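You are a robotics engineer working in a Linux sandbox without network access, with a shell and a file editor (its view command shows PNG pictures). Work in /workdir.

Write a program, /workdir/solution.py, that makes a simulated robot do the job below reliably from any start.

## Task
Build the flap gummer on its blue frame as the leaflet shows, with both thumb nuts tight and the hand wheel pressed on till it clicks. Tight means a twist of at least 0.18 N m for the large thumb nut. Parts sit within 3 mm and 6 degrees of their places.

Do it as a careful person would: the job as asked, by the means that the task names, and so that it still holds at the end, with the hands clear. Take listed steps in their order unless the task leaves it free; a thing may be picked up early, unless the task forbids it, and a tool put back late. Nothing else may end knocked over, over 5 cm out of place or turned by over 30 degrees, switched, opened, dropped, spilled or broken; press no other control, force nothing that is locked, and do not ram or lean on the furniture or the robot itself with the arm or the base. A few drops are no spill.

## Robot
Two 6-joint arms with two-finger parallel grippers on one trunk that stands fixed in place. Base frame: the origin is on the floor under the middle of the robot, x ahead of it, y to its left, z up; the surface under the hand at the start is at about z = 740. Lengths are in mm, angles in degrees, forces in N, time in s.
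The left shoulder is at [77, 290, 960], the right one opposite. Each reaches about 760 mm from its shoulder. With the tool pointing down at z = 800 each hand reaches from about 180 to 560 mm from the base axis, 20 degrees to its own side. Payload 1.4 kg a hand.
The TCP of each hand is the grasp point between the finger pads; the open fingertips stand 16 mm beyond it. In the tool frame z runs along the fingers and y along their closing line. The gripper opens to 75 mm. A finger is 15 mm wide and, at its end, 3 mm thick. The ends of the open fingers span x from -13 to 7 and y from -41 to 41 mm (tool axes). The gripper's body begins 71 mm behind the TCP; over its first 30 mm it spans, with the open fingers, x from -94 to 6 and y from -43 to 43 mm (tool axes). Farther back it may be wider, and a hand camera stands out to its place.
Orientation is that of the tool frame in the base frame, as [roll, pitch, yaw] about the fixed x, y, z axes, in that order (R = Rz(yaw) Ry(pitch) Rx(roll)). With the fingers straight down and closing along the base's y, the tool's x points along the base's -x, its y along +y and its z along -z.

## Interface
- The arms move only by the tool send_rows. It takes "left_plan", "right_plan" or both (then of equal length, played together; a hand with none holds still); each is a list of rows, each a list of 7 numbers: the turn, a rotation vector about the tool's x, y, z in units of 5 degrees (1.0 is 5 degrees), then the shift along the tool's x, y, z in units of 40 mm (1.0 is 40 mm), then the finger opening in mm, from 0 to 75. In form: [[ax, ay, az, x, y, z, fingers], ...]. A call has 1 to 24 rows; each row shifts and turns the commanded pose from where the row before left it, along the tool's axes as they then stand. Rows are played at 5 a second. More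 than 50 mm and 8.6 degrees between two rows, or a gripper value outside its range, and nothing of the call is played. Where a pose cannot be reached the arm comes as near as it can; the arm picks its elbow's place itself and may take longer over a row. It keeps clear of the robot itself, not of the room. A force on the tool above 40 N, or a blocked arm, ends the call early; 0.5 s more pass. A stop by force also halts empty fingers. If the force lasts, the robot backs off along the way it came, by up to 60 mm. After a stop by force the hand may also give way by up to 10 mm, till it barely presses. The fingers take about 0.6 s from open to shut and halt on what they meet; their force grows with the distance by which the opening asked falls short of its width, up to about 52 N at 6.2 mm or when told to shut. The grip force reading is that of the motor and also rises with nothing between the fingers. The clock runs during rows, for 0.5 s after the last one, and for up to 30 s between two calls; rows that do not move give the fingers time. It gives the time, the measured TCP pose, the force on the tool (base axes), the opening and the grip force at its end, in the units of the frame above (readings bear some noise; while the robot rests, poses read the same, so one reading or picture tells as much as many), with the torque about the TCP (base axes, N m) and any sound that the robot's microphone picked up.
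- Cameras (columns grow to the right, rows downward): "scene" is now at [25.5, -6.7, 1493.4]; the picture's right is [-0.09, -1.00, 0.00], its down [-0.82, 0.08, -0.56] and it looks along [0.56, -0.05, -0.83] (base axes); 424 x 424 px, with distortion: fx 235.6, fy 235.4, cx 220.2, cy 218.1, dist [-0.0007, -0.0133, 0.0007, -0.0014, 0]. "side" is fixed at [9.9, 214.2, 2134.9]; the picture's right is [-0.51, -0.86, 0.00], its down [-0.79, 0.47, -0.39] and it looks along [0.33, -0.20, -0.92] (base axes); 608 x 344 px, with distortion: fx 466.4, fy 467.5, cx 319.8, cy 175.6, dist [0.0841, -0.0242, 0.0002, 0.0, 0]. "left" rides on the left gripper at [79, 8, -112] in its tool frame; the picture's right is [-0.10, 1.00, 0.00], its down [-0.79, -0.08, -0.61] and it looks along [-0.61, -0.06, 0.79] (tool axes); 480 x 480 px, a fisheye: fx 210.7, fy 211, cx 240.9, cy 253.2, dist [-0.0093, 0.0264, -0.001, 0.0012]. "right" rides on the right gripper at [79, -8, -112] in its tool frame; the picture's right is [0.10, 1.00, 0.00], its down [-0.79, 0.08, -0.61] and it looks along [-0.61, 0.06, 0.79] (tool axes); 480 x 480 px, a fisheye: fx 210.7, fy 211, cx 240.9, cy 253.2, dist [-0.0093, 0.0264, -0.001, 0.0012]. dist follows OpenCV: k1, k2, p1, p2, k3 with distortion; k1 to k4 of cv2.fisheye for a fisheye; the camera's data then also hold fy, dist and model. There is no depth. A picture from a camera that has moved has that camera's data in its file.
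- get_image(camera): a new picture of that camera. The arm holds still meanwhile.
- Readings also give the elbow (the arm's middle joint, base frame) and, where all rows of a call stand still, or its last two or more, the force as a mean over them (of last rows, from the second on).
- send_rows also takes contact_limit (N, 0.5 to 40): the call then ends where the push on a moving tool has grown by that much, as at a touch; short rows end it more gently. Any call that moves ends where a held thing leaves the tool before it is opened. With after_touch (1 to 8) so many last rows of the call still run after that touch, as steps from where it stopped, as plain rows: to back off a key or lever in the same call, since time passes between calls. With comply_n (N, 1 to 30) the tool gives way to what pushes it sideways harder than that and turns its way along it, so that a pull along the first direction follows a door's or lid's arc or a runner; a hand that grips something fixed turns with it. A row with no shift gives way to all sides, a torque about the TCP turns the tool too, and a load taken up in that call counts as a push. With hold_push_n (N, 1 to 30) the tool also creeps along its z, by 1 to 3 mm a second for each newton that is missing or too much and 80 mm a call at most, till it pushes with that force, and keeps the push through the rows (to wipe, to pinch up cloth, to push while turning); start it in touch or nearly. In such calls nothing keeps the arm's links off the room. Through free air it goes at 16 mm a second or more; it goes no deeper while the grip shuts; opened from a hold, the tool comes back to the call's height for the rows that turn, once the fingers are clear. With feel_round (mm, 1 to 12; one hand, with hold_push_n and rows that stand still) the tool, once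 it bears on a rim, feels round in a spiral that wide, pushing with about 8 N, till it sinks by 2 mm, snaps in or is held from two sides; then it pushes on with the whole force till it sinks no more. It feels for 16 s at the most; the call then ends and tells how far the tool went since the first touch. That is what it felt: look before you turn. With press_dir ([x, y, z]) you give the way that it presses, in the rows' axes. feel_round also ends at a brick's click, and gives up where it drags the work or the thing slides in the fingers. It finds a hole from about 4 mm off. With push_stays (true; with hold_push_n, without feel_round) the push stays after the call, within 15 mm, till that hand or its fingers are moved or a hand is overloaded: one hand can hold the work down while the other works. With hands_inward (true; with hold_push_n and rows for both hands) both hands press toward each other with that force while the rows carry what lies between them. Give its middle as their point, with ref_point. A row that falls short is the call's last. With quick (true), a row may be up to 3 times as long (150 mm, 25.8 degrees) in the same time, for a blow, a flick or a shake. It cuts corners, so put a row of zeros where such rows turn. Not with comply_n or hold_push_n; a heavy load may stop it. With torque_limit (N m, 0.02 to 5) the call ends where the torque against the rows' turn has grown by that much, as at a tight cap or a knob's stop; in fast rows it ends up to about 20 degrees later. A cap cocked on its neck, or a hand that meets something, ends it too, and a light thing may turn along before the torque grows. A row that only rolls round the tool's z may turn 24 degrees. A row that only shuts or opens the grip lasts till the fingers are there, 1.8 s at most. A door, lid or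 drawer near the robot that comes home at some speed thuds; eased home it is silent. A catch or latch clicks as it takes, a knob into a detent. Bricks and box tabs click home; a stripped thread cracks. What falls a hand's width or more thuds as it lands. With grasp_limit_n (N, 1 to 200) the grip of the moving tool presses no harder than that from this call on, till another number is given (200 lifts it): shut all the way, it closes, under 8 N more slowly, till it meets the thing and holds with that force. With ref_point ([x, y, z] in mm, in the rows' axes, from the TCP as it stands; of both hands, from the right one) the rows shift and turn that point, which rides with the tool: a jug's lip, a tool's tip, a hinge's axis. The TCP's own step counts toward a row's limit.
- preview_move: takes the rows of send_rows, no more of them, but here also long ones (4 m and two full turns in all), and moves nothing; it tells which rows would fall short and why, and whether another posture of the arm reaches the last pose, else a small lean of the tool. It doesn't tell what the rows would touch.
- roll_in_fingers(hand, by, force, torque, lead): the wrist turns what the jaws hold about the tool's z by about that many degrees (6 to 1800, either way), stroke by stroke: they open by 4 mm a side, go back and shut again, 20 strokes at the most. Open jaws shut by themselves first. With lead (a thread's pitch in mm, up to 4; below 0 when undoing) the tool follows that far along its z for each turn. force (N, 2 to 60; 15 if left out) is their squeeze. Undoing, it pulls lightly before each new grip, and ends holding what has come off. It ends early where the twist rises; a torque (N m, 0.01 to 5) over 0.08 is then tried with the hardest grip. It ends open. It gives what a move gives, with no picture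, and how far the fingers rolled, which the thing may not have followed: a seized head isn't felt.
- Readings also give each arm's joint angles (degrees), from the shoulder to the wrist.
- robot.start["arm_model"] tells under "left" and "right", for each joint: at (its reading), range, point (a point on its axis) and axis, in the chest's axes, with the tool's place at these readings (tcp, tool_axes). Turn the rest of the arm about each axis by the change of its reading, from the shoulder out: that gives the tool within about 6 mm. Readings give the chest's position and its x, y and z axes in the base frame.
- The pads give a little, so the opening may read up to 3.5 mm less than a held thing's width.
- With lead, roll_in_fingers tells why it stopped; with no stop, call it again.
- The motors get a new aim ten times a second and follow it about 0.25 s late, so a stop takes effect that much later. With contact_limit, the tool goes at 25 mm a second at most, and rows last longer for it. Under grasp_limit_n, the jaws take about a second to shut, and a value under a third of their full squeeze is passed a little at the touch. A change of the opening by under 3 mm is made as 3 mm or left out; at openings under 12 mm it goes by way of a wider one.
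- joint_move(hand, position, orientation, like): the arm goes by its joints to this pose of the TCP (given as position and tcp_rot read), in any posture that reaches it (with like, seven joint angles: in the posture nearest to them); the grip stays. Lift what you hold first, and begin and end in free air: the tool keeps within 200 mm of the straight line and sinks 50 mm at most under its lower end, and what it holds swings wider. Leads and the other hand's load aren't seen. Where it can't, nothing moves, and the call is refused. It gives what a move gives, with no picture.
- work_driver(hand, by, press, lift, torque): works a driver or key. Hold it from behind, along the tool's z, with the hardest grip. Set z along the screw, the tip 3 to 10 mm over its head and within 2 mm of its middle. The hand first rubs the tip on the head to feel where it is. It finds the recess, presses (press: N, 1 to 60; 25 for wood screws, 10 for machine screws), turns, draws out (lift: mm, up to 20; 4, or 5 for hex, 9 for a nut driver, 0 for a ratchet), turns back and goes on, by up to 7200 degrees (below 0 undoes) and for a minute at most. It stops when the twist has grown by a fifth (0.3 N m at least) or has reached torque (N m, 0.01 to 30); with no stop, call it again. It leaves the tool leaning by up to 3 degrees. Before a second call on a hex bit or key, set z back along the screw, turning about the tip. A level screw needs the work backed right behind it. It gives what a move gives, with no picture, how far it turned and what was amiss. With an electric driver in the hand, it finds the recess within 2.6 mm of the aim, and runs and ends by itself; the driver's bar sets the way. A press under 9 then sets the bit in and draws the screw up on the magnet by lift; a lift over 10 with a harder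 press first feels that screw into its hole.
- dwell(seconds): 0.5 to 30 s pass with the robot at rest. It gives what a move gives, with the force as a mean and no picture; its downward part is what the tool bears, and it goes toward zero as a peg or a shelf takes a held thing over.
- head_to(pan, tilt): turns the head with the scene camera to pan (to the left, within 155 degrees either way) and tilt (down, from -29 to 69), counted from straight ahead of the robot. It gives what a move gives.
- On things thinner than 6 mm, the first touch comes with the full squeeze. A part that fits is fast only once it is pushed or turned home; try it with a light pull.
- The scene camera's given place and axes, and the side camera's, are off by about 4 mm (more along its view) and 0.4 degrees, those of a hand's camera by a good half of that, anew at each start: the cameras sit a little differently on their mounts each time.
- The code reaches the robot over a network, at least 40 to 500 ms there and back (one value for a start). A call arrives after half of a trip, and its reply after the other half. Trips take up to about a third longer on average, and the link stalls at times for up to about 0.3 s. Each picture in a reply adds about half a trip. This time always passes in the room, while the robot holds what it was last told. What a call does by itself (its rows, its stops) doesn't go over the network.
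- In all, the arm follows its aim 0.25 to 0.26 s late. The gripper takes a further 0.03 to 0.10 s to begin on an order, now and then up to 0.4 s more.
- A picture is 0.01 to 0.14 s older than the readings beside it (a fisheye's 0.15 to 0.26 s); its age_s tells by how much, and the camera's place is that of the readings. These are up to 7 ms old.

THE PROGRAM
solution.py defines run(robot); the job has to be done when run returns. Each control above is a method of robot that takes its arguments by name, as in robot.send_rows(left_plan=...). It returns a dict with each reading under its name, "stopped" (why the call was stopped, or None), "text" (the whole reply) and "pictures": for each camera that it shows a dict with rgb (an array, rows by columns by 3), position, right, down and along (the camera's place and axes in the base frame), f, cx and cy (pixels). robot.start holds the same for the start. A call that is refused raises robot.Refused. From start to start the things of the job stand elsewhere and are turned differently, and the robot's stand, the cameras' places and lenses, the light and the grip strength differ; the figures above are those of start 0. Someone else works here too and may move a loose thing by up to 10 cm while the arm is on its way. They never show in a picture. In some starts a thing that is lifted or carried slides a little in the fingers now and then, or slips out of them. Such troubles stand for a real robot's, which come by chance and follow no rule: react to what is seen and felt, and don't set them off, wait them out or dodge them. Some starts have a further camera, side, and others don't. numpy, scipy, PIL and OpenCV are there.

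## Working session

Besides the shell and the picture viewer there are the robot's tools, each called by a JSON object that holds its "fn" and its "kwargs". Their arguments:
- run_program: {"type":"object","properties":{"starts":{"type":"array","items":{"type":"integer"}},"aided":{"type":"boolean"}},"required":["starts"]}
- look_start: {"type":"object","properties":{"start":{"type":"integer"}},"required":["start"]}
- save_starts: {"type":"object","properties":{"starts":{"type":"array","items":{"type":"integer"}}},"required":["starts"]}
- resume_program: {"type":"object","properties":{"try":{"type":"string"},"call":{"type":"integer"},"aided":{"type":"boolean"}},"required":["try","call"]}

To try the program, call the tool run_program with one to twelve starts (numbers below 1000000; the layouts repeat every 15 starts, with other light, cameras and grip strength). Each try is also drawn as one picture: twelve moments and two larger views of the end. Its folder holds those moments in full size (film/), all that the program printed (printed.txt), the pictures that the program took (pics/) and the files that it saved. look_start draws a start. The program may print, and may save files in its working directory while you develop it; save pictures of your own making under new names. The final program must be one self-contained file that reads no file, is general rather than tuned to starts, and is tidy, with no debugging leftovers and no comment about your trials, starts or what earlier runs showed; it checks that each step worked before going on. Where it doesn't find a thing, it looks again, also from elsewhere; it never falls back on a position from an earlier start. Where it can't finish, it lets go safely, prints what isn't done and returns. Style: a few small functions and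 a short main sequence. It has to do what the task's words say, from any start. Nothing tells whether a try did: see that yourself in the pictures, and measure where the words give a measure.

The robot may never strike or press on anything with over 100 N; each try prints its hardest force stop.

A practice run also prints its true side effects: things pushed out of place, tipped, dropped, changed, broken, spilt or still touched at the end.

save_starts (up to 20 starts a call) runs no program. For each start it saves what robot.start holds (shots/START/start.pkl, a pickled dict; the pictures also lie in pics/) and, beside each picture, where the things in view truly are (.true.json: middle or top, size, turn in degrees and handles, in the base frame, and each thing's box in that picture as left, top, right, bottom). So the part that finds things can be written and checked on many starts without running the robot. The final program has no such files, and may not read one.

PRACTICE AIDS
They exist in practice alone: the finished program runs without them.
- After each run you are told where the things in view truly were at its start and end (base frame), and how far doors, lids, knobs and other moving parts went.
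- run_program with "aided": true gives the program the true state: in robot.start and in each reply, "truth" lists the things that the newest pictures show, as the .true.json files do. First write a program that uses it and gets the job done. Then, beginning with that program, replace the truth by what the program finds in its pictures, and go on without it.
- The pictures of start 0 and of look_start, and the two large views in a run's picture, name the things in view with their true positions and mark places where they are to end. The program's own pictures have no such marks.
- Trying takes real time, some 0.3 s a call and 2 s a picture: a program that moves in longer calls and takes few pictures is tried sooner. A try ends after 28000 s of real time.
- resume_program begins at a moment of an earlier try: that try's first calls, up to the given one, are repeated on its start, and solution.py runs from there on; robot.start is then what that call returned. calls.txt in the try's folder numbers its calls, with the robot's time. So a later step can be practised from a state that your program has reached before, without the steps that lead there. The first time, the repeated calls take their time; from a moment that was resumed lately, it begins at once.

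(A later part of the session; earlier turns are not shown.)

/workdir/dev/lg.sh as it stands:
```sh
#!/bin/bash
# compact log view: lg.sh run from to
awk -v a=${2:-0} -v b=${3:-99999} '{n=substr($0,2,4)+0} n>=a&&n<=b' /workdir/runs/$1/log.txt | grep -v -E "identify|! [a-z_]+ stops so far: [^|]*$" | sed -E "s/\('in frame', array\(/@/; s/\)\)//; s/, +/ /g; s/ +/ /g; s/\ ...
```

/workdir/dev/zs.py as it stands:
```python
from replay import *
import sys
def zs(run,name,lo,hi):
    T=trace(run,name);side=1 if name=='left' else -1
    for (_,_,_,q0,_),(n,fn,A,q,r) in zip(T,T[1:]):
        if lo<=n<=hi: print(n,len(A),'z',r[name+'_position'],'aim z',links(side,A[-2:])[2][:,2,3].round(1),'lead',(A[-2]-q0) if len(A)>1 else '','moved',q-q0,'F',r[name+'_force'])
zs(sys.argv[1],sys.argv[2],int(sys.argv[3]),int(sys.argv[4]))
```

```bash
cd /workdir; awk '{n=substr($0,2,4)+0} n>=349&&n<=364' runs/021_start59/log.txt | grep -v "fit nut" | cut -c1-260; grep -n "stopped\|N at\|force" runs/021_start59/log.txt | cut -c1-250 | head; ./py dev/zs.py 021_start59 right 349 364;  N=100 W=130 dev/lg.sh 021_start59 441 510 | grep "twist\|see_mounted\|tighten\|screw\|grip 0"
```

```text
[ 349  703.4]    dip 17.5 went 7.5 F [-5.1, -3.9, -1.2]
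[ 349  703.4] enter  
[ 351  710.6]    push lead [ 0.   1.3  0.7 -0.2  0.3  0. ] short [ 0.1  0.  -0.2  0.2 -0.4  0.2] off [ 0.2  0.4  0.3  0.7 -0.   0.6] gap 24.8 F [4.3, 3.1, 3.2] [-0.33, 0.49, 0.04]
[ 351  710.6]    twist -47 arc 165 short [ 0.1  0.  -0.2  0.2 -0.4  0.2] T [-0.33, 0.49, 0.04] gap 24.8 56.1
[ 352  711.9]    grip 0/200 -> 24.8 55.4 z 157.0 F [5.0, 4.4, 1.2]
[ 353  713.2]    grip 46/200 -> 45.9 0.0 z 157.2 F [3.4, 3.2, 1.0]
[ 358  726.7]    fit frame 0.48 moved [-0.6  0.5  0.1 -0.5 -2.4  1.6] z 4.8 
[ 360  734.0] lower off [ 26.1  12.7  -5.8  -2.7  -6.  -28.8] 
[ 361  734.0]    fit frame 0.46 moved [ 0.5 -0.1  0.1 -1.9  3.3 -3.9] z 0.9 
[ 361  734.0] see_mounted [ 2.2  0.4  0.   0.1 -0.5  6.5] 
[ 363  738.6]    settle 2 calls, left [ -0.1  -1.    0.2  10.5  10.2 -23.7]
[ 364  740.1]    grip 0/20 -> 27.4 0.0 z 169.2 F [1.8, 1.7, 0.9]
48:[ 151  322.3]    ! send_rows stopped in row 8 (right hand): the force on the tool passed its limit at 40 N (the readings are from after the stop); the commanded pose is now the measured one
49:[ 152  323.2] drag TROUBLE the right arm was stopped: stopped in row 8 (right hand): the force on the tool passed its limit at 40 N (the readings are from after the stop); the commanded pose is now the measured one
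64:[ 167  352.0]    ! send_rows stopped in row 7 (right hand): the force on the tool passed its limit at 40 N (the readings are from after the stop); the commanded pose is now the measured one
65:[ 168  352.9] drag TROUBLE the right arm was stopped: stopped in row 7 (right hand): the force on the tool passed its limit at 40 N (the readings are from after the stop); the commanded pose is now the measured one
349 12 z [423.1, 41.3, 897.9] aim z [879.5 894.4] lead [-0.01  3.03  0.23 -0.17 -0.18 -0.02] moved [-0.03  0.67  0.51  0.05 -0.06  0.02] F [-5.1, -3.9, -1.2]
350 24 z [417.5, 47.5, 899.2] aim z [901.4 902.4] lead [  -2.87   -6.4    10.98    2.36  -15.79 -155.18] moved [  -3.06   -5.22    9.56    2.51  -13.81 -157.96] F [8.5, 7.3, 3.4]
351 5 z [419.3, 46.2, 898.5] aim z [902.  890.7] lead [ 0.38 -1.51  2.14  0.68  1.16 -4.73] moved [-0.14 -0.26  0.64  0.03  0.04 -3.99] F [4.3, 3.1, 3.2]
352 3 z [419.8, 46.0, 899.2] aim z [903.1 903.1] lead [-0.01 -0.72  0.3  -0.2  -0.15 -0.02] moved [-0.04 -0.04 -0.02  0.02 -0.04  0.06] F [5.0, 4.4, 1.2]
353 3 z [419.8, 45.8, 899.2] aim z [903.5 903.5] lead [-0.01 -0.72  0.3  -0.2  -0.15 -0.02] moved [-0.02 -0.05  0.03 -0.04  0.    0.02] F [3.4, 3.2, 1.0]
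354 8 z [425.0, 51.6, 931.3] aim z [922.3 933.8] lead [-0.01  2.41 -9.79  8.6  -0.15 -0.02] moved [ 0.08  0.91 -8.83  5.64  0.07  0.  ] F [-0.4, -1.3, -0.9]
355 24 z [405.5, 9.5, 933.1] aim z [925.7 925.4] lead [  1.9    1.7   -1.84   2.83  12.48 142.05] moved [  1.57   0.96  -2.59  -0.26  11.85 146.87] F [1.4, 0.6, 0.9]
356 18 z [435.1, 52.9, 914.0] aim z [915.  926.6] lead [ 1.26  2.37 -0.32  4.43  7.55 82.33] moved [ 0.79  1.88  1.19 -0.2   6.23 81.42] F [3.9, 3.0, 0.6]
357 1 z [435.0, 52.8, 914.0] aim z [926.6] lead  moved [-0.   -0.07  0.12 -0.06  0.    0.  ] F [2.9, 2.8, 0.0]
359 15 z [431.5, 48.8, 922.0] aim z [922.4 913.8] lead [  0.   -21.71  39.47 -33.8    1.49   1.02] moved [  0.03 -20.88  38.02 -32.61  -0.28   0.31] F [-0.7, -0.5, 3.6]
360 12 z [428.4, 45.7, 927.3] aim z [907.  901.7] lead [ -0.56  -7.51  18.64 -19.13   2.29   0.85] moved [ -0.16  -8.86  17.05 -18.57   0.43   0.13] F [-2.7, -3.4, 9.1]
362 9 z [401.9, 24.6, 912.5] aim z [904.  906.4] lead [  0.02  20.82 -37.22  46.32   2.53  -0.09] moved [ -0.11  19.18 -36.39  46.41   1.31   0.26] F [0.8, 0.8, 0.1]
363 4 z [415.8, 35.7, 908.3] aim z [876.8 882.4] lead [  0.02  10.45 -10.33  -0.03  -2.03  -0.09] moved [ -0.07   6.68 -10.71   4.72  -0.32  -0.1 ] F [-3.1, -2.9, 7.7]
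364 4 z [417.1, 38.6, 910.7] aim z [905.3 905.3] lead [ 0.02  0.07  0.53 -0.03 -0.14 -0.09] moved [ 0.02 -0.13 -0.25 -0.4   0.32  0.21] F [1.8, 1.7, 0.9]
445 see_mounted [-0.2 3.2 0 1.1 -0.4 6] 
448 grip 0/20 -> 27.4 0.0 z 151.6 F [-0.6 0.0 -1.2]
450 twist -61 arc 235 short [0.2 0.4 0.1 -0.3 -0.8 0.2] T [-0.12 0.09 0.0] gap 24.5 16.3
455 see_mounted [-0.9 3.1 0 1 -0.5 5.6] 
458 grip 0/20 -> 25.5 16.2 z 150.3 F [2.4 1.5 1.5]
460 twist -329 arc 235 short [0.1 0.7 -1 0.3 -0.8 0.3] T [-0.06 0.07 0.02] gap 25.3 16.5
465 see_mounted [-1 2.7 0 1 -0.5 5] 
467 grip 0/20 -> 27.4 0.1 z 145.4 F [0.7 1.6 -1.0]
469 twist -137 arc 235 short [0.1 0 -0.6 0.4 -0.7 0.1] T [0.02 0.06 0.03] gap 24.5 16.4
474 see_mounted [0.2 2.7 0 1.2 -0.5 4.2] 
475 grip 0/20 -> 27.5 0.0 z 145.5 F [1.2 2.2 0.4]
477 twist -75 arc 235 short [0.1 0 -0.6 0.5 -0.5 -0.2] T [0.07 -0.09 0.02] gap 25.3 16.9
482 see_mounted [-0.4 3 0 1 -0.4 3.5] 
483 grip 0/20 -> 24.8 2.4 z 147.2 F [2.7 2.5 -0.5]
485 twist -126 arc 235 short [0.2 0.1 -0.5 0.5 -0.7 0.1] T [-0.11 0.11 0.01] gap 24.5 16.5
490 see_mounted [-0.4 3.1 0 1.1 -0.5 3] 
491 grip 0/200 -> 24.8 55.9 z 145.1 F [2.6 2.6 0.9]
492 twist 45 arc 60 short [-0.1 -0.1 -0.3 0.2 0 0] T [0.0 -0.05 -0.01] gap 24.8 56.6
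493 twist 41 arc 60 short [-0.2 -0.5 0.6 0 0.2 -0.1] T [-0.27 -0.05 0.02] gap 24.8 55.7
494 twist 71 arc 60 short [-0.1 -0.3 0.1 0.2 0.4 -0.1] T [-0.39 0.23 0.03] gap 24.8 55.9
495 twist -198 arc 55 short [0 0.2 -0.9 0.8 -0.1 -0.1] T [-0.14 0.32 0.03] gap 24.8 55.6
495 tighten False 
500 see_mounted [-0.7 3.2 0 1.6 -0.6 2.9] 
502 grip 0/200 -> 24.1 55.9 z 146.0 F [-1.7 -2.4 0.0]
503 twist 552 arc 60 short [-0.3 -0.1 -0.2 0 -0.1 -3] T [-0.06 0.02 0.49] gap 24.8 55.7
503 tighten True 
504 grip 0/200 -> 24.8 55.7 z 145.5 F [-0.7 -0.8 -0.5]
506 screw_on 
```

```bash
cd /workdir; N=100 W=150 dev/lg.sh 021_start49 88 103; N=100 W=150 dev/lg.sh 021_start49 223 410 | grep -v "fit frame" | head -60; C=0 G=4 S=420 ./py dev/show.py 021_start49 92 103 229 243 246 255 263 300
```

```text
88 survey 21 missing [] offsets [-2 0 -0.6 1 2.2 -2.3] [-1.1 0 0.1 3.6 -1.1 -0.9] cpu52
88 CHECKPOINT nearer
88 FAR trough [751 124 52] 713.2347363049371 inf
91 fit trough 0.52 moved [-1.9 -0.8 2.2 4.9 -6.5 1.7] z 1.7 
92 grip 0/200 -> 0.0 42.2 z 98.0 F [-2.2 0.5 -0.7]
96 lower off [0.1 0 -0.1 0.2 -1 -0.7] 
97 dip 14.0 went 2.3 F [0.6 0.2 1.6]
98 push lead [-0.6 2.2 1.5 6 -0.8 -0.9] short [0 -0.1 -0.4 0.2 0.5 -0.2] off [0 0.5 -0.2 2.1 2.3 0] gap 0.0 F [-0.1 2.0 5.6] [-0.03 0.06 -0.05]
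99 grip 0/200 -> 0.0 41.2 z 22.3 F [0.9 -0.4 0.2]
100 grip 20/200 -> 19.8 0.0 z 31.8 F [0.6 0.1 1.1]
102 grip 75/200 -> 74.9 0.1 z 73.0 F [-1.1 0.6 0.1]
103 fit trough 0.49 moved [-1.5 -0.4 -1.2 4.3 -1.6 0.7] z 0.7 
103 draw_nearer 
103 FAR after [(array([709 107 53]) np.float64(38.201840598529685]
103 CHECKPOINT frame
103 choose_tow [525 -142 -72] > [380 -124 -89] n 2 cost 12 way ['block' 'block' 'block' 'block'] 
103 plan block 16.4 r w20.6 t0 c0 [346 -74]>[444 -368] q[-15 41 8 -53 1 -73] || r w20.6 t0 c0 [444 -368]>[396 -214] q[14 31 6 -40 1 -11] 
223 PULLED [457 -187 -109] want [374 -117 -91] got [400 -128 -85] pin off [19.8 -16.6]
223 choose_tow [400 -128 -85] > [400 -128 -85] n 0 cost 3 way [] 
223 CHECKPOINT 2
223 plan trough 47.5 r w50 t53 c12 [723 94]>[336 -740] q[-77 53 -1 -69 53 72] || r w50 t20 c0 [336 -740]>[416 -127] q[24 36 12 -57 20 72] 
227 fit trough 0.34 moved [0.1 -2.1 1.6 3.7 0.6 2.5] z 3.2 
229 fit trough 0.19 moved [-0.3 -0.2 -2.6 -0.1 0.3 -2.8] z 0.4 
229 pick TROUBLE the trough is not where it was
229 PRINT Trying again since the trough is not where it was.
230 grip 75/200 -> 74.6 0.0 z 44.1 F [-3.0 -2.0 0.6]
231 grip 75/200 -> 74.6 0.0 z 45.3 F [0.1 -0.4 -0.5]
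242 search 21 missing [] offsets [-2 0 -0.6 1 2.2 -2.3] [-1.1 0 0.1 3.6 -1.1 -0.9] 
242 recover 
242 plan trough 47.5 l w2.5 t56 c8 [724 95]>[564 308] q[-7 41 25 -95 49 58] || l w50 t30 c0 [564 308]>[416 -127] q[-45 59 -27 -56 -21 -32] 
245 fit trough 0.64 moved [-0.6 0.7 -2 0 -1.1 1.3] z 1.3 
247 fit trough 0.58 moved [0.1 0 -0.1 -0.1 0.4 -3.4] z -2.2 
249 settle 1 calls left [0.1 0.2 -0.1 -1 -0.4 -0.8]
250 grip 0/200 -> 2.6 56.5 z 24.6 F [-0.7 -0.1 0.3]
251 pick True 
255 fit trough 0.31 moved [-0.9 -0.1 0 -0.1 -3.1 -2.1] @[-0.7 -0.4 55 -418.7 196 21.2] TRUE [-407.3 195.9] foot 29 tilt 1
255 fit trough 0.25 moved [0.8 0.4 0.2 0 0.1 3.4] @[0.6 0.9 55.2 -425.4 200.7 26.7] TRUE [-407.3 195.9] foot 29 tilt 1
255 fit trough 0.30 moved [-0.9 -0.1 0.1 -0.2 1.4 -2.1] @[-0.8 -0.4 55.2 -418.4 195.5 21.2] TRUE [-407.3 195.9] foot 29 tilt 1
255 fit trough 0.30 moved [-0.9 -0.1 -0.1 -0.1 -3.1 2.8] @[-0.7 -0.4 54.9 -418.8 196 21.1] TRUE [-407.3 195.9] foot 29 tilt 1
255 fit trough 0.32 moved [-1.7 0.2 0.1 -0.2 -2.6 3.3] @[9.4 5.3 55 -422.8 198.6 26.4] TRUE [-407.3 195.9] foot 29 tilt 1
255 fit trough 0.52 moved [3.1 0.5 0 -0.2 -1.6 -0] @[-8.4 -3.7 54.9 -416 193.8 24.3] TRUE [-407.3 195.9] foot 29 tilt 1
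258 lower off [1 0.5 0.6 -6.7 -4.8 -3] 
259 set_down TROUBLE something is in the way of the trough
259 PRINT Trying again since something is in the way of the trough.
263 fit trough 0.57 moved [0 -0.1 -0.1 -0.3 -0.5 0.1] @[1.4 -0.3 -26.6 -191.7 342.7 35.4] TRUE [-182.1 339.6] foot 31 tilt 9
265 lower off [-0.2 -0.7 -0.1 -13 -0.1 -2.7] 
266 set_down TROUBLE something is in the way of the trough
267 grip 0/200 -> 2.6 55.5 z 48.4 F [-3.6 0.0 3.8]
268 grip 23/200 -> 22.4 0.0 z 48.5 F [-2.1 0.8 0.9]
275 search 20 missing ['trough'] offsets [-2 0 -0.6 1 2.2 -2.3] [-1.1 0 0.1 3.6 -1.1 -0.9] 
275 recover 
401 survey 21 missing [] offsets [-1.9 -0.1 -0.5 1 2.5 -2.1] [-0.9 0.3 -0.2 3.7 -1.2 -1.1] cpu55
401 plan trough 29.4 r w2.5 t45 c8 [712 -407]>[332 -756] q[-64 43 12 -82 41 58] || r w50 t20 c0 [332 -756]>[416 -121] q[25 36 13 -59 20 71] 
404 fit trough 0.34 moved [0.8 -0.6 1.2 -2.8 -40.2 -4.8] z -4.8 
404 pick False 
404 plan trough 32.8 r w2.5 t53 c8 [752 -410]>[332 -756] q[-67 44 16 -90 49 57] || r w50 t20 c0 [332 -756]>[416 -121] q[25 36 13 -59 20 71] 
407 fit trough 0.34 moved [-0.4 -1.2 0.9 -4.4 -41.1 -1.1] z -1.1 
407 pick False 
407 GAVE UP 2 the trough could not be fitted
```

View /tmp/o.png

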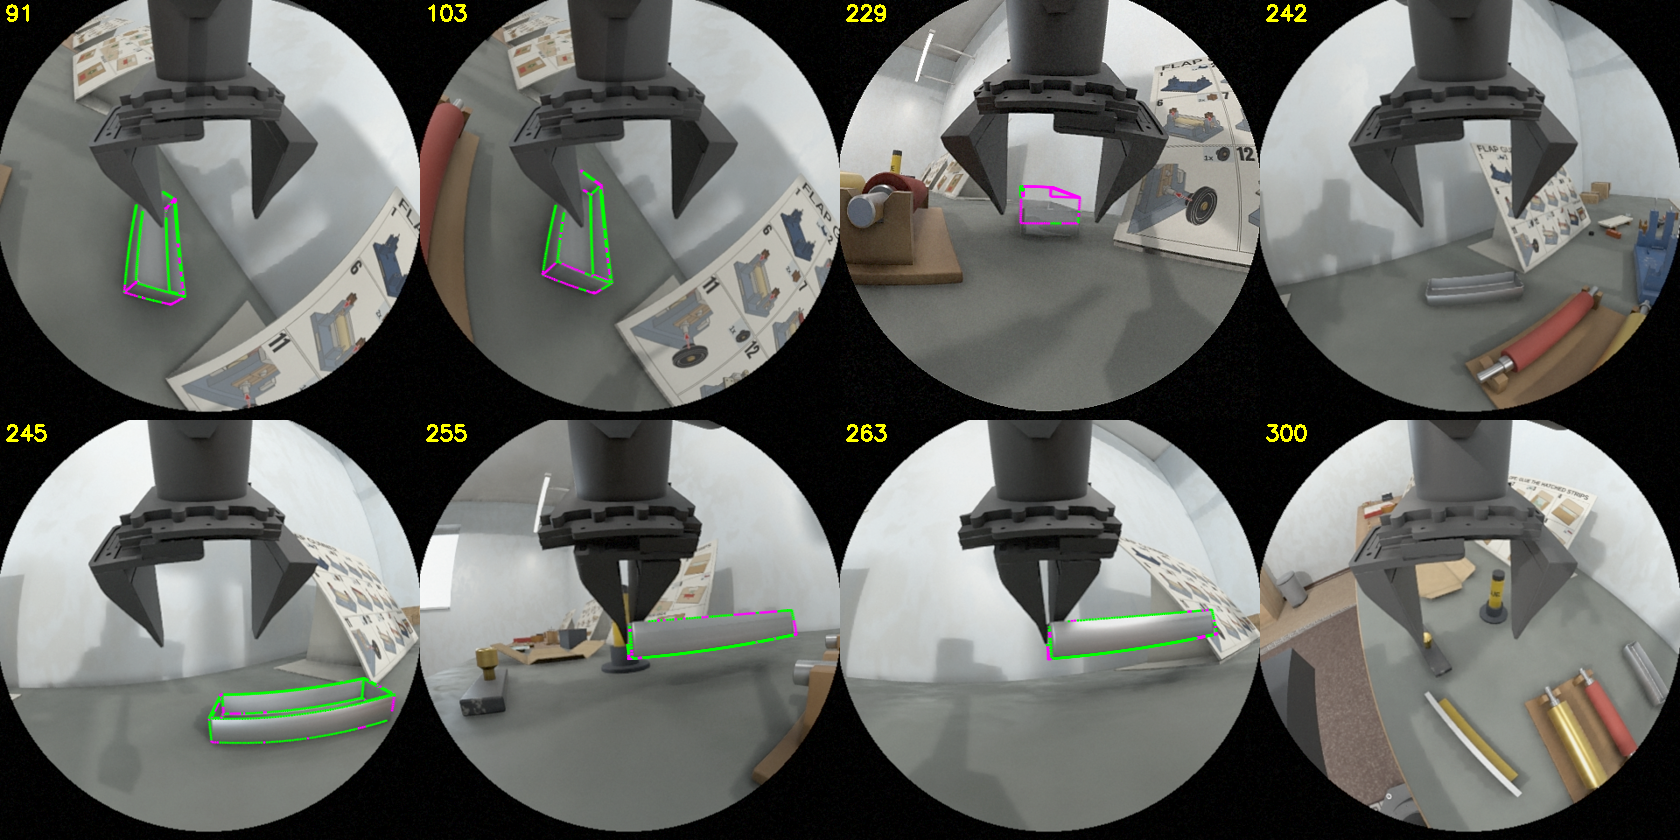

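```bash
cd /workdir; cat src/e_finding.py src/h_survey.py
```

```text
# ---------------------------------------------------------------- finding things

LYING = np.array([1.5, 1.5, 10, 10, 10, 5])
CELL = 2.0


class TopView:
    """A view laid flat on the bench, as if seen from straight above."""

    def __init__(self, view, size=460):
        self.view, self.eye, self.size = view, view.pose[:3, 3], size
        ahead = view.pose[:3, :3] @ [0, -.35, .94]
        middle = self.eye[:2] + 200 * ahead[:2]
        steps = (np.arange(size) - size / 2) * CELL
        self.steps = np.float32(middle[:, None] + steps)
        pixels = view.project(carry(inv(view.pose).astype(np.float32), self.grid))
        rgb, self.seen = view.sample(pixels), view.inside(pixels) & ~view.hidden(pixels)
        around = cv2.medianBlur((rgb.mean(-1) * 100).clip(0, 255).astype(np.uint8), 81).astype(np.float32) / 100
        self.tint = np.float16(tint(rgb / around.clip(.6, 1.5)[..., None]))
        slope = ((cv2.Sobel(rgb, -1, 1, 0) + 1j * cv2.Sobel(rgb, -1, 0, 1)) ** 2).sum(-1) / (rgb.mean(-1) + .3) ** 2
        slope *= self.seen / (np.abs(slope) + 1)
        self.slope = cv2.GaussianBlur(slope.real, (0, 0), .8) + 1j * cv2.GaussianBlur(slope.imag, (0, 0), .8)
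        self.seen &= norm(self.grid - self.eye) < 560
        self.plain = self.seen & (np.abs(self.slope) < .08) & (np.abs(tint(rgb)) < [.2, .08, .55]).all(-1)
        self.busy = self.seen & (cv2.blur(np.abs(self.slope), (25, 25)) > .03)

    @property
    def grid(self):
        return np.dstack(np.broadcast_arrays(self.steps[0], self.steps[1][:, None], np.float32(BENCH)))

    def at(self, chart, places):
        return cv2.remap(np.uint8(chart), np.float32(places - self.steps[:, 0]) / CELL, None, cv2.INTER_NEAREST)

    def shows(self, place, radius):
        """Whether most of the bench around a place is in this view."""
        return self.at(self.seen, place[:2] + radius * np.array([[(0, 0), (.7, 0), (-.7, 0), (0, .7), (0, -.7)]])).sum() > 3

    def candidates(self, kind, most, bench=None):
        """Likely poses of a kind of thing, with scores for its colour and outline."""
        _, rest, level, colour, symmetry = KINDS[kind][:5]
        shape, wanted = SHAPES[kind], np.array(COLOURS[colour], np.float32)
        scale = (self.eye[2] - BENCH) / (self.eye[2] - BENCH - rest - level)
        off = ((self.tint - wanted) / np.float32([.15 + .3 * abs(wanted[0]), .2, .6]))[..., np.isfinite(wanted)]
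        alike = self.seen * np.exp(-(off ** 2).sum(-1) / 2)
        level_points = np.abs(shape.points[:, 2] - level) < (16 if kind == "block" else .5)
        rim = np.flatnonzero(level_points & (np.abs(shape.tangents[:, 2]) < .1))
        rim = rim[np.linspace(0, len(rim) - 1, 40).astype(int)]
        body = np.vstack([solid.corners for solid in shape.solids if solid.colour == list(COLOURS).index(colour)])
        area = body.min(0) + np.ptp(body, axis=0) * np.mgrid[.2:.8:4j, .2:.8:3j, 0:1].reshape(3, -1).T
        possible = self.busy & (cv2.dilate(alike, np.ones((int(shape.radius / 6) + 1,) * 2)) > .5)
        spots = np.flatnonzero(possible & (bench.at(bench.top, self.grid) if bench else True))[::1 + int(shape.radius / 35)].astype(np.int32)
        yaws = np.arange(0, symmetry or 1, 30 if kind in ("frame", "block") else 400 / shape.radius)
        scores = np.zeros((len(yaws), len(spots)), np.float32)
        for score, rotation in zip(scores, about("z", yaws)):
            on_rim, on_area = (np.int32(np.round(points @ rotation.T * scale / CELL) @ [1, self.size, 0])[:, None] + spots
                               for points in (shape.points[rim], area))
            due = -np.conj(shape.tangents[rim] @ rotation.T @ [1, 1j, 0]).astype(np.complex64) ** 2
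            outline = (due @ self.slope.take(on_rim, mode="clip")).real / len(rim)
            score += (outline + (colour != "steel") * .3) * alike.take(on_area, mode="clip").mean(0)
        places = self.eye + (self.grid.reshape(-1, 3)[spots] - self.eye) / scale - level * UP
        best, found = scores.max(0), []
        while len(found) < most and (best > .17).any():
            i = best.argmax()
            found.append((pose(about("z", yaws[scores[:, i].argmax()]), places[i]), best[i]))
            best = best * (norm(places - places[i]) > max(25, shape.radius / 2))
        return found


def in_axes(where, spread):
    """A spread of turns and shifts along the base's axes, in the axes of a pose."""
    return np.sqrt(np.square(spread, dtype=float).reshape(2, 3) @ where[:3, :3] ** 2).ravel()


def examine(view, kind, guess, reach=8, others=(), spread=LYING, yaws=None):
    """The best fit of a thing near a guess whose turn is uncertain."""
    shape = SHAPES[kind]
    middle = shift(*carry(guess, shape.middle)[0])
    yaws = yaws or range(0, KINDS[kind].period or 1, 15 if kind in ("frame", "block") else 180)
    try:
        slid = sorted((slide(view, shape, middle @ pose(about("z", yaw)) @ inv(middle) @ guess, reach, others) for yaw in yaws),
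                      key=lambda item: -item[1])
        blurs = (4, 3, 1.5, .8) if shape.radius > 60 else (2, 1.2, .8)
        return max((refine(view, shape, where, in_axes(where, spread), others, blurs) for where, _ in slid[:2]),
                   key=lambda fit: fit.share)
    except Trouble:
        return Fit(view, guess, 0, None)


def agreeing(kind, fits, within):
    """The mean share of those fits that agree with each other, and the good ones among them."""
    if not fits:
        return 0, []
    off = np.array([[difference(a.pose, alike(kind, b.pose, a.pose)) for b in fits] for a in fits])
    agree, shares = (norm(off[..., 3:]) < within) & (norm(off[..., :3]) < 15), np.array([fit.share for fit in fits])
    shares = shares * agree[(agree @ shares ** 4).argmax()]
    return shares.sum() / (len(fits) + .5), [fits[i] for i in np.argsort(-shares) if shares[i] > .7 * shares.max()]


def frame_fits(views, others=()):
    """Fits of the frame in all the views that show it, even if the cameras' places are still rough."""
    tops, rough = [TopView(view) for view in views], np.array([5, 5, 10, 25, 25, 20])
    fits = [examine(top.view, "frame", guess, 40, others, rough) for top in tops for guess, _ in top.candidates("frame", 2)]
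    best = max(fits, key=lambda fit: fit.share, default=None)
    if best is None or best.share < .3:
        raise Trouble("the frame is not to be seen")
    guess = levelled("frame", best.pose)
    fits += [examine(top.view, "frame", guess, 50, others, rough, (-7, 0, 7)) for top in tops if top.shows(guess[:3, 3], 60)]
    return agreeing("frame", list({fit.view: fit for fit in sorted(fits, key=lambda fit: fit.share)}.values()), 60)[1]


def nearest_views(tops, place, radius):
    return [top.view for top in sorted(tops, key=lambda top: norm(top.eye - place)) if top.shows(place, radius)]


def confirm(tops, kind, guess, others=(), most=4, yaws=None):
    """Fits a thing in the nearest views that show its place."""
    radius = SHAPES[kind].radius
    views = nearest_views(tops, guess[:3, 3], radius)[:most]
    return agreeing(kind, [examine(view, kind, guess, 9 + radius / 6, others, yaws=yaws) for view in views], 20)


def identify(tops, kind, place, others, ways):
    """Tries a thing in these stances, and turned all ways, at a place where something shows. Gives a sighting."""
    radius = SHAPES[kind].radius
    turns = [range(0, 360 if way[2, 2] < .9 else KINDS[kind].period or 1, int(np.clip(600 / radius, 7, 20))) for way in ways]
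    fits = [examine(view, kind, on_bench(*place[:2], 0) @ way, 14 + radius / 5, others, yaws=yaws)
            for view in nearest_views(tops, place, radius)[:2] for way, yaws in zip(ways, turns)]
    tried = [confirm(tops, kind, levelled(kind, fit.pose), others, 3, [0])
             for fit in sorted(fits, key=lambda fit: -fit.share)[:3] if fit.share > .2]
    share, fits = max(tried, key=lambda item: item[0], default=(0, []))
    return share, kind, fits


def sightings(tops, bench, kinds, others=()):
    """Things of these kinds in the top views, each as its support, its kind and its fits."""
    found = []
    for kind in kinds:
        count, groups = KINDS[kind].count, []
        rest = sorted((item for top in tops for item in top.candidates(kind, count + 1, bench)), key=lambda item: -item[1])
        while rest:
            same = norm(np.array([(guess - rest[0][0])[:2, 3] for guess, _ in rest])) < 15 + SHAPES[kind].radius * .4
            group, rest = (list(itertools.compress(rest, which)) for which in (same, ~same))
            groups.append((sum(score for _, score in group[:3]), group[0][0]))
        groups = [(score, guess) for score, guess in groups if "roller" in kind or bench.around(Thing(kind, guess).corners, far=40) > .3]
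        for score, guess in sorted(groups, key=lambda item: -item[0])[:count + 3]:
            share, fits = confirm(tops, kind, guess, others)
            found.append((share * score ** .5, kind, fits))
    return found


class Bench:
    """A map of the bench: what lies behind its front edge, and where its top shows bare."""
    STEP, SIZE = 4, 500

    def __init__(self, tops, frame):
        self.places = np.float32((np.mgrid[:self.SIZE, :self.SIZE][::-1].transpose(1, 2, 0) - self.SIZE / 2) * self.STEP)
        seen, plain = self.votes(tops)
        hull = ConvexHull(self.places[self.joined(plain > .55 * seen, frame)])
        lengths = norm(np.diff(hull.points[hull.simplices], axis=1))[:, 0]
        front = hull.equations[(lengths * hull.equations[:, 2].clip(-1, 1)).argmax()]
        self.top = self.places @ front[:2] + front[2] < 0
        self.bare, self.strange = self.top & (plain > .3 * seen), self.top

    def joined(self, chart, frame):
        """The part of a chart that hangs together with the frame's place."""
        labels = cv2.connectedComponents(cv2.erode(np.uint8(chart), np.ones((3, 3))) | self.covered([frame.corners], 50))[1]
        return labels == self.at(labels, frame.place)

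    def votes(self, tops, things=()):
        """For each cell, in how many views it shows beside these things, and in how many it looks plain."""
        seen = plain = 0
        for top in tops:
            rays = [thing.corners - top.eye for thing in things]
            free = 1 - self.covered([top.eye + ray * (BENCH - top.eye[2]) / np.minimum(ray[:, 2:], -40) for ray in rays], 8)
            seen, plain = seen + free * top.at(top.seen, self.places), plain + free * top.at(top.plain, self.places)
        return seen, plain

    def spots(self, tops, things):
        """The places of small things in these views which the known things do not explain."""
        seen, plain = self.votes(tops, things)
        strange = cv2.morphologyEx(np.uint8(self.top & (plain < .45 * seen)), cv2.MORPH_OPEN, np.ones((4, 4)))
        _, _, sizes, middles = cv2.connectedComponentsWithStats(strange)
        places = [np.r_[(middle - self.SIZE / 2) * self.STEP, BENCH] for size, middle in zip(sizes, middles) if size[4] < 1200]
        return [place for place in places if self.around(place[None], 44, 68) > .3]

    def cells(self, places):
        return np.int32(places[..., :2] / self.STEP + self.SIZE / 2 + .5).clip(0, self.SIZE - 1)

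    def at(self, chart, places):
        return chart[tuple(np.moveaxis(self.cells(places), -1, 0)[::-1])]

    def covered(self, corners, margin=0):
        """The cells under each of these sets of points."""
        chart = np.zeros((self.SIZE, self.SIZE), np.uint8)
        for points in corners:
            cv2.fillConvexPoly(chart, cv2.convexHull(self.cells(points)), 1)
        return cv2.dilate(chart, cv2.getStructuringElement(cv2.MORPH_ELLIPSE, (margin // self.STEP * 2 + 1,) * 2))

    def around(self, corners, near=16, far=28):
        """How much of the top is bare around these points."""
        return self.bare[self.covered([corners], far) > self.covered([corners], near)].mean()

    def account_for(self, tops, things):
        """What the known things cover or hide counts as bare."""
        seen, plain = self.votes(tops, things)
        bare = (plain > .3 * seen) | self.covered([thing.corners for thing in things], 16) | (seen == 0) & (norm(self.places) < 750)
        self.bare = self.top & self.joined(cv2.morphologyEx(bare, cv2.MORPH_CLOSE, np.ones((4, 4))), things[0])
        self.strange = cv2.dilate(cv2.erode(np.uint8(self.top > self.bare), np.ones((8, 8))), np.ones((20, 20)))

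    def room(self, corners, edge=True):
        """For each cell, how far it is from strange things, from these sets of points and from the bench's edge."""
        free = self.bare if edge else self.bare | cv2.dilate(np.uint8(~self.top), np.ones((7, 7)))
        return cv2.distanceTransform(np.uint8(free > self.covered(corners)), cv2.DIST_L2, 5) * self.STEP


def align_camera(hand, views):
    """Corrects the camera's place on the gripper by how the fingers show in its pictures."""
    fingers = Shape(*finger(-1, hand.gap, colour="black")[:2], *finger(1, hand.gap, colour="black")[:2])
    fits = [refine(view, fingers, hand.tool_at(view.joints), [.2, .2, .2, 3, 3, 3], None, (4, 3, 2, 1, .8)) for view in views]
    best = sorted(fits, key=lambda fit: -fit.share)[:5]
    hand.mount = shift(*-np.median([(hand.mount @ fit.in_camera)[:3, 3] for fit in best], 0)) @ hand.mount


def calibrate(hands, seen):
    """Finds the joints' zero errors, and the things' poses, with which all the fits of each thing agree."""
    things = [thing for thing, _ in seen]
    index, fits = zip(*[(i, fit) for i, (_, fits) in enumerate(seen) for fit in fits])
    views = list({id(fit.view): fit.view for fit in fits}.values())
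    start, in_camera = np.array([thing.pose for thing in things]), np.array([fit.in_camera for fit in fits])
    for where, i, fit in zip(in_camera, index, fits):
        where[:] = inv(fit.view.pose) @ alike(things[i].kind, fit.pose, start[i])
    floor = np.diag(np.square([.4, .4, .4, 1.5, 1.5, 1.5]))
    weights = np.array([np.linalg.cholesky(inv(inv(fit.certainty / 4 + 1e-4 * np.eye(6)) + floor)).T for fit in fits])
    weights[[KINDS[things[i].kind].period == 0 for i in index], :, 2] = 0

    def errors(values):
        for hand, offsets in zip(hands, values[:12].reshape(2, 6)):
            hand.offsets = offsets
        moves = values[12:].reshape(-1, 3)
        poses = pose(about("z", moves[:, 2]) @ start[:, :3, :3], start[:, :3, 3] + moves * [1, 1, 0])
        for thing, where in zip(things, poses):
            thing.put(where)
        cameras = {id(view): view.pose for view in views}
        off = difference(np.array([cameras[id(fit.view)] for fit in fits]) @ in_camera, poses[list(index)])
        return np.r_[np.einsum("ijk,ik->ij", weights, off).ravel(), values[:12] / np.tile([.7, 1, 1, 2, 2, 2], 2), values[12:] / 50]

    values = np.r_[hands[0].offsets, hands[1].offsets, np.zeros(3 * len(things))]
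    errors(least_squares(errors, values, loss="soft_l1", x_scale="jac", max_nfev=15).x)


def overlap(a, b):
    """Whether the middle of one thing lies within the outline of the other, or nearly."""
    return any((np.abs(carry(inv(p.pose) @ q.pose, q.shape.middle)[0] - p.shape.middle)
                < p.shape.high - p.shape.middle + 12).all() for p, q in ((a, b), (b, a)))


def newcomer(things, kind, fits):
    """The thing that these fits show, if one of its kind is missing and its place is not taken."""
    if fits and missing(things, kind):
        new = Thing(kind, levelled(kind, fits[0].pose))
        return None if any(overlap(new, thing) for thing in things if thing.kind in KINDS) else new


def add_things(things, found, least):
    """Adds the likeliest of the sightings; gives the new things with their fits."""
    added = []
    for support, kind, fits in sorted(found, key=lambda item: -item[0]):
        if support > least and (new := newcomer(things, kind, fits)):
            things.append(new)
            added.append((new, fits))
    return added


def missing(things, kind):
    return sum(thing.kind == kind for thing in things) < KINDS[kind].count


def add_furniture(tops, things):
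    """Adds the rest under the feed table, and the rack, on which the brass roller lies beside the red one."""
    kinds, added = {thing.kind: thing.pose for thing in things if not thing.on}, []
    if "table" in kinds and "rest" not in kinds:
        things.append(Thing("rest", kinds["table"] @ shift(z=-KINDS["table"].rest)))
    if "red roller" in kinds and missing(things, "brass roller"):
        racks = [Thing("rack", kinds["red roller"] @ shift(0, s * 40, -KINDS["red roller"].rest)) for s in BOTH]
        tried = [confirm(tops, "brass roller", kinds["red roller"] @ shift(0, s * 80), [*things, rack])
                 for s, rack in zip(BOTH, racks)]
        (share, fits), rack = max(zip(tried, racks), key=lambda item: item[0][0])
        added = add_things(things, [(share, "brass roller", fits)], .15)
        things += [rack] if added and "rack" not in kinds else []
    return added


# ---------------------------------------------------------------- looking over the bench

# Where the left hand looks from, and mirrored the right: swing and reach from the shoulder, tilt and turn of the tool.
TOUR = [(110, 340, 15, 0), (90, 300, 5, -20), (75, 440, 30, 0), (50, 330, 10, 30), (40, 470, 35, -10), (15, 330, 10, 0),
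        (10, 480, 35, 45), (-10, 330, 5, 50), (-20, 480, 40, -10), (-25, 400, 20, -60), (-45, 470, 40, 20), (-55, 330, 10, -30)]


def glance(work, hand, swing, reach, tilt, spin):
    """A view from high over the bench."""
    around = about("z", swing)
    travel(work, hand, pose(around @ about("z", spin) @ about("y", -tilt) @ DOWN, hand.shoulder + around @ [reach, 0, -35]))
    return hand.look()


def look_at(work, place):
    """Views of a place from two sides, by the nearer hand."""
    hand = min(work.hands, key=lambda hand: norm(hand.shoulder - place))
    x, y, _ = place - hand.shoulder
    swing, reach = np.degrees(np.arctan2(y, x)), np.clip(np.hypot(x, y) - 40, 260, 570)
    return [glance(work, hand, swing + s * 2500 / reach, reach, (reach - 260) / 7, -s * 25) for s in BOTH]


def find_frame(work, views):
    """Finds the frame, and with its help the errors of the arms."""
    for hand in work.hands:
        align_camera(hand, [view for view in views if view.hand is hand][:8])
    fits = frame_fits(views, work.mounted)
    work.frame.put(levelled("frame", fits[0].pose))
    calibrate(work.hands, [(work.frame, fits)])
    return [(work.frame, fits)]


def look_closer(work, tops, found):
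    """Goes through the weak sightings and the unexplained spots for what is still missing."""
    bench, ways = work.bench, {kind: stances(kind)[:None if work.mishaps or work.tours > 1 else 1] for kind in KINDS}
    work.things = things = work.besides(*[part for part in work.loose if part.shape.radius < 45 and bench.around(part.corners) < .7])
    found = found + [identify(tops, kind, place, things, ways[kind])
                     for kind in KINDS if missing(things, kind) for place in bench.spots(tops, things)]
    tried, visited = [], [np.zeros(3)]
    for support, kind, fits in sorted(found, key=lambda item: -item[0]):
        new = newcomer(things, kind, fits)
        if new and support > .15 and len(visited) < 8 and min(norm(hand.shoulder - new.place) for hand in work.hands) < 840:
            if norm(visited - new.place).min() > 60:
                visited.append(new.place)
                tops += [TopView(view) for view in look_at(work, new.place)]
            share, _, fits = identify(tops, kind, new.place, things, ways[kind])
            tried.append((share * min(1, bench.around(new.corners) + .3) ** 2, kind, fits))
            add_things(things, tried, .42)
    add_things(things, tried, .3)


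def survey(work):
    """Looks over the whole bench and finds all that is not yet mounted."""
    views, aside = [], (0, 8, -8)[work.tours % 3]
    work.tours += 1
    for hand in work.hands:
        hand.opening = 75
        views += [glance(work, hand, (swing + aside) * hand.side, reach, tilt, (spin + 2 * aside) * hand.side)
                  for swing, reach, tilt, spin in TOUR]
    seen, tops = find_frame(work, views), [TopView(view) for view in views]
    work.things, work.bench = work.besides(*work.loose), Bench(tops, work.frame)
    things = work.things
    found = sightings(tops, work.bench, [kind for kind in KINDS if missing(things, kind) and kind != "brass roller"], things)
    calibrate(work.hands, seen + add_things(things, found, .45) + add_furniture(tops, things))
    work.bench.account_for(tops, things)
    look_closer(work, tops, found)
    add_furniture(tops, work.things)
    work.bench.account_for(tops, work.things)


def take_stock(work, kind):
    """Surveys the bench, each time from other places, till a loose part of this kind is found."""
    for _ in range(3):
        with contextlib.suppress(Trouble):
            survey(work)
            if any(part.kind == kind for part in work.loose):
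                return
    raise Unfinished(f"the {kind} is not to be found")


def search(work, kind, place):
    """Looks for a lost part around a place."""
    tops = [TopView(view) for view in look_at(work, place)]
    places = [spot for spot in work.bench.spots(tops, work.things) if norm((spot - place)[:2]) < 220]
    found = [identify(tops, kind, spot, work.things, stances(kind)) for spot in places]
    add_things(work.things, found + sightings(tops, work.bench, [kind], work.things), .38)
```

```bash
cd /workdir; awk '{n=substr($0,2,4)+0} n>=268&&n<=401' runs/021_start49/log.txt | grep "identify trough\|survey\|search" | cut -c1-100 | head -40
```

```text
[ 275  631.0] identify trough [546. 434.] 0.12 
[ 275  631.0] search 20 missing ['trough'] offsets [-2.  -0.  -0.6  1.   2.2 -2.3] [-1.1  0.   0.1  
[ 351  776.2] identify trough [ 715. -813.] 0.00 
[ 351  776.2] identify trough [ 370. -578.] 0.24 
[ 351  776.2] identify trough [ 804. -448.] 0.17 
[ 351  776.2] identify trough [ 694. -432.] 0.18 
[ 351  776.2] identify trough [ 806. -416.] 0.18 
[ 351  776.2] identify trough [ 452. -367.] 0.31 
[ 351  776.2] identify trough [ 810. -374.] 0.39 
[ 351  776.2] identify trough [ 854. -300.] 0.12 
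[ 351  776.2] identify trough [ 858. -262.] 0.19 
[ 351  776.2] identify trough [ 906. -260.] 0.00 
[ 351  776.2] identify trough [ 862. -190.] 0.25 
[ 351  776.2] identify trough [374. 435.] 0.11 
[ 351  776.2] identify trough [550. 435.] 0.07 
[ 351  776.2] identify trough [734. 465.] 0.29 
[ 351  776.2] identify trough [878. 434.] 0.36 
[ 351  776.2] identify trough [953. 461.] 0.00 
[ 351  776.2] identify trough [898. 456.] 0.36 
[ 351  776.2] identify trough [514. 458.] 0.09 
[ 351  776.2] identify trough [705. 567.] 0.20 
[ 351  776.2] identify trough [932. 560.] 0.00 
[ 351  776.2] identify trough [708. 626.] 0.26 
[ 351  776.2] identify trough [713. 717.] 0.00 
[ 363  828.8] identify trough [ 725. -346.] 0.45 
[ 373  852.2] identify trough [698. 514.] 0.27 
[ 379  863.3] identify trough [712. 586.] 0.21 
[ 385  874.3] identify trough [817. 576.] 0.24 
[ 395  897.0] identify trough [ 837. -231.] 0.22 
[ 401  908.2] identify trough [ 759. -431.] 0.31 
[ 401  908.2] survey 21 missing [] offsets [-1.9 -0.1 -0.5  1.   2.5 -2.1] [-0.9  0.3 -0.2  3.7 -1.2
```

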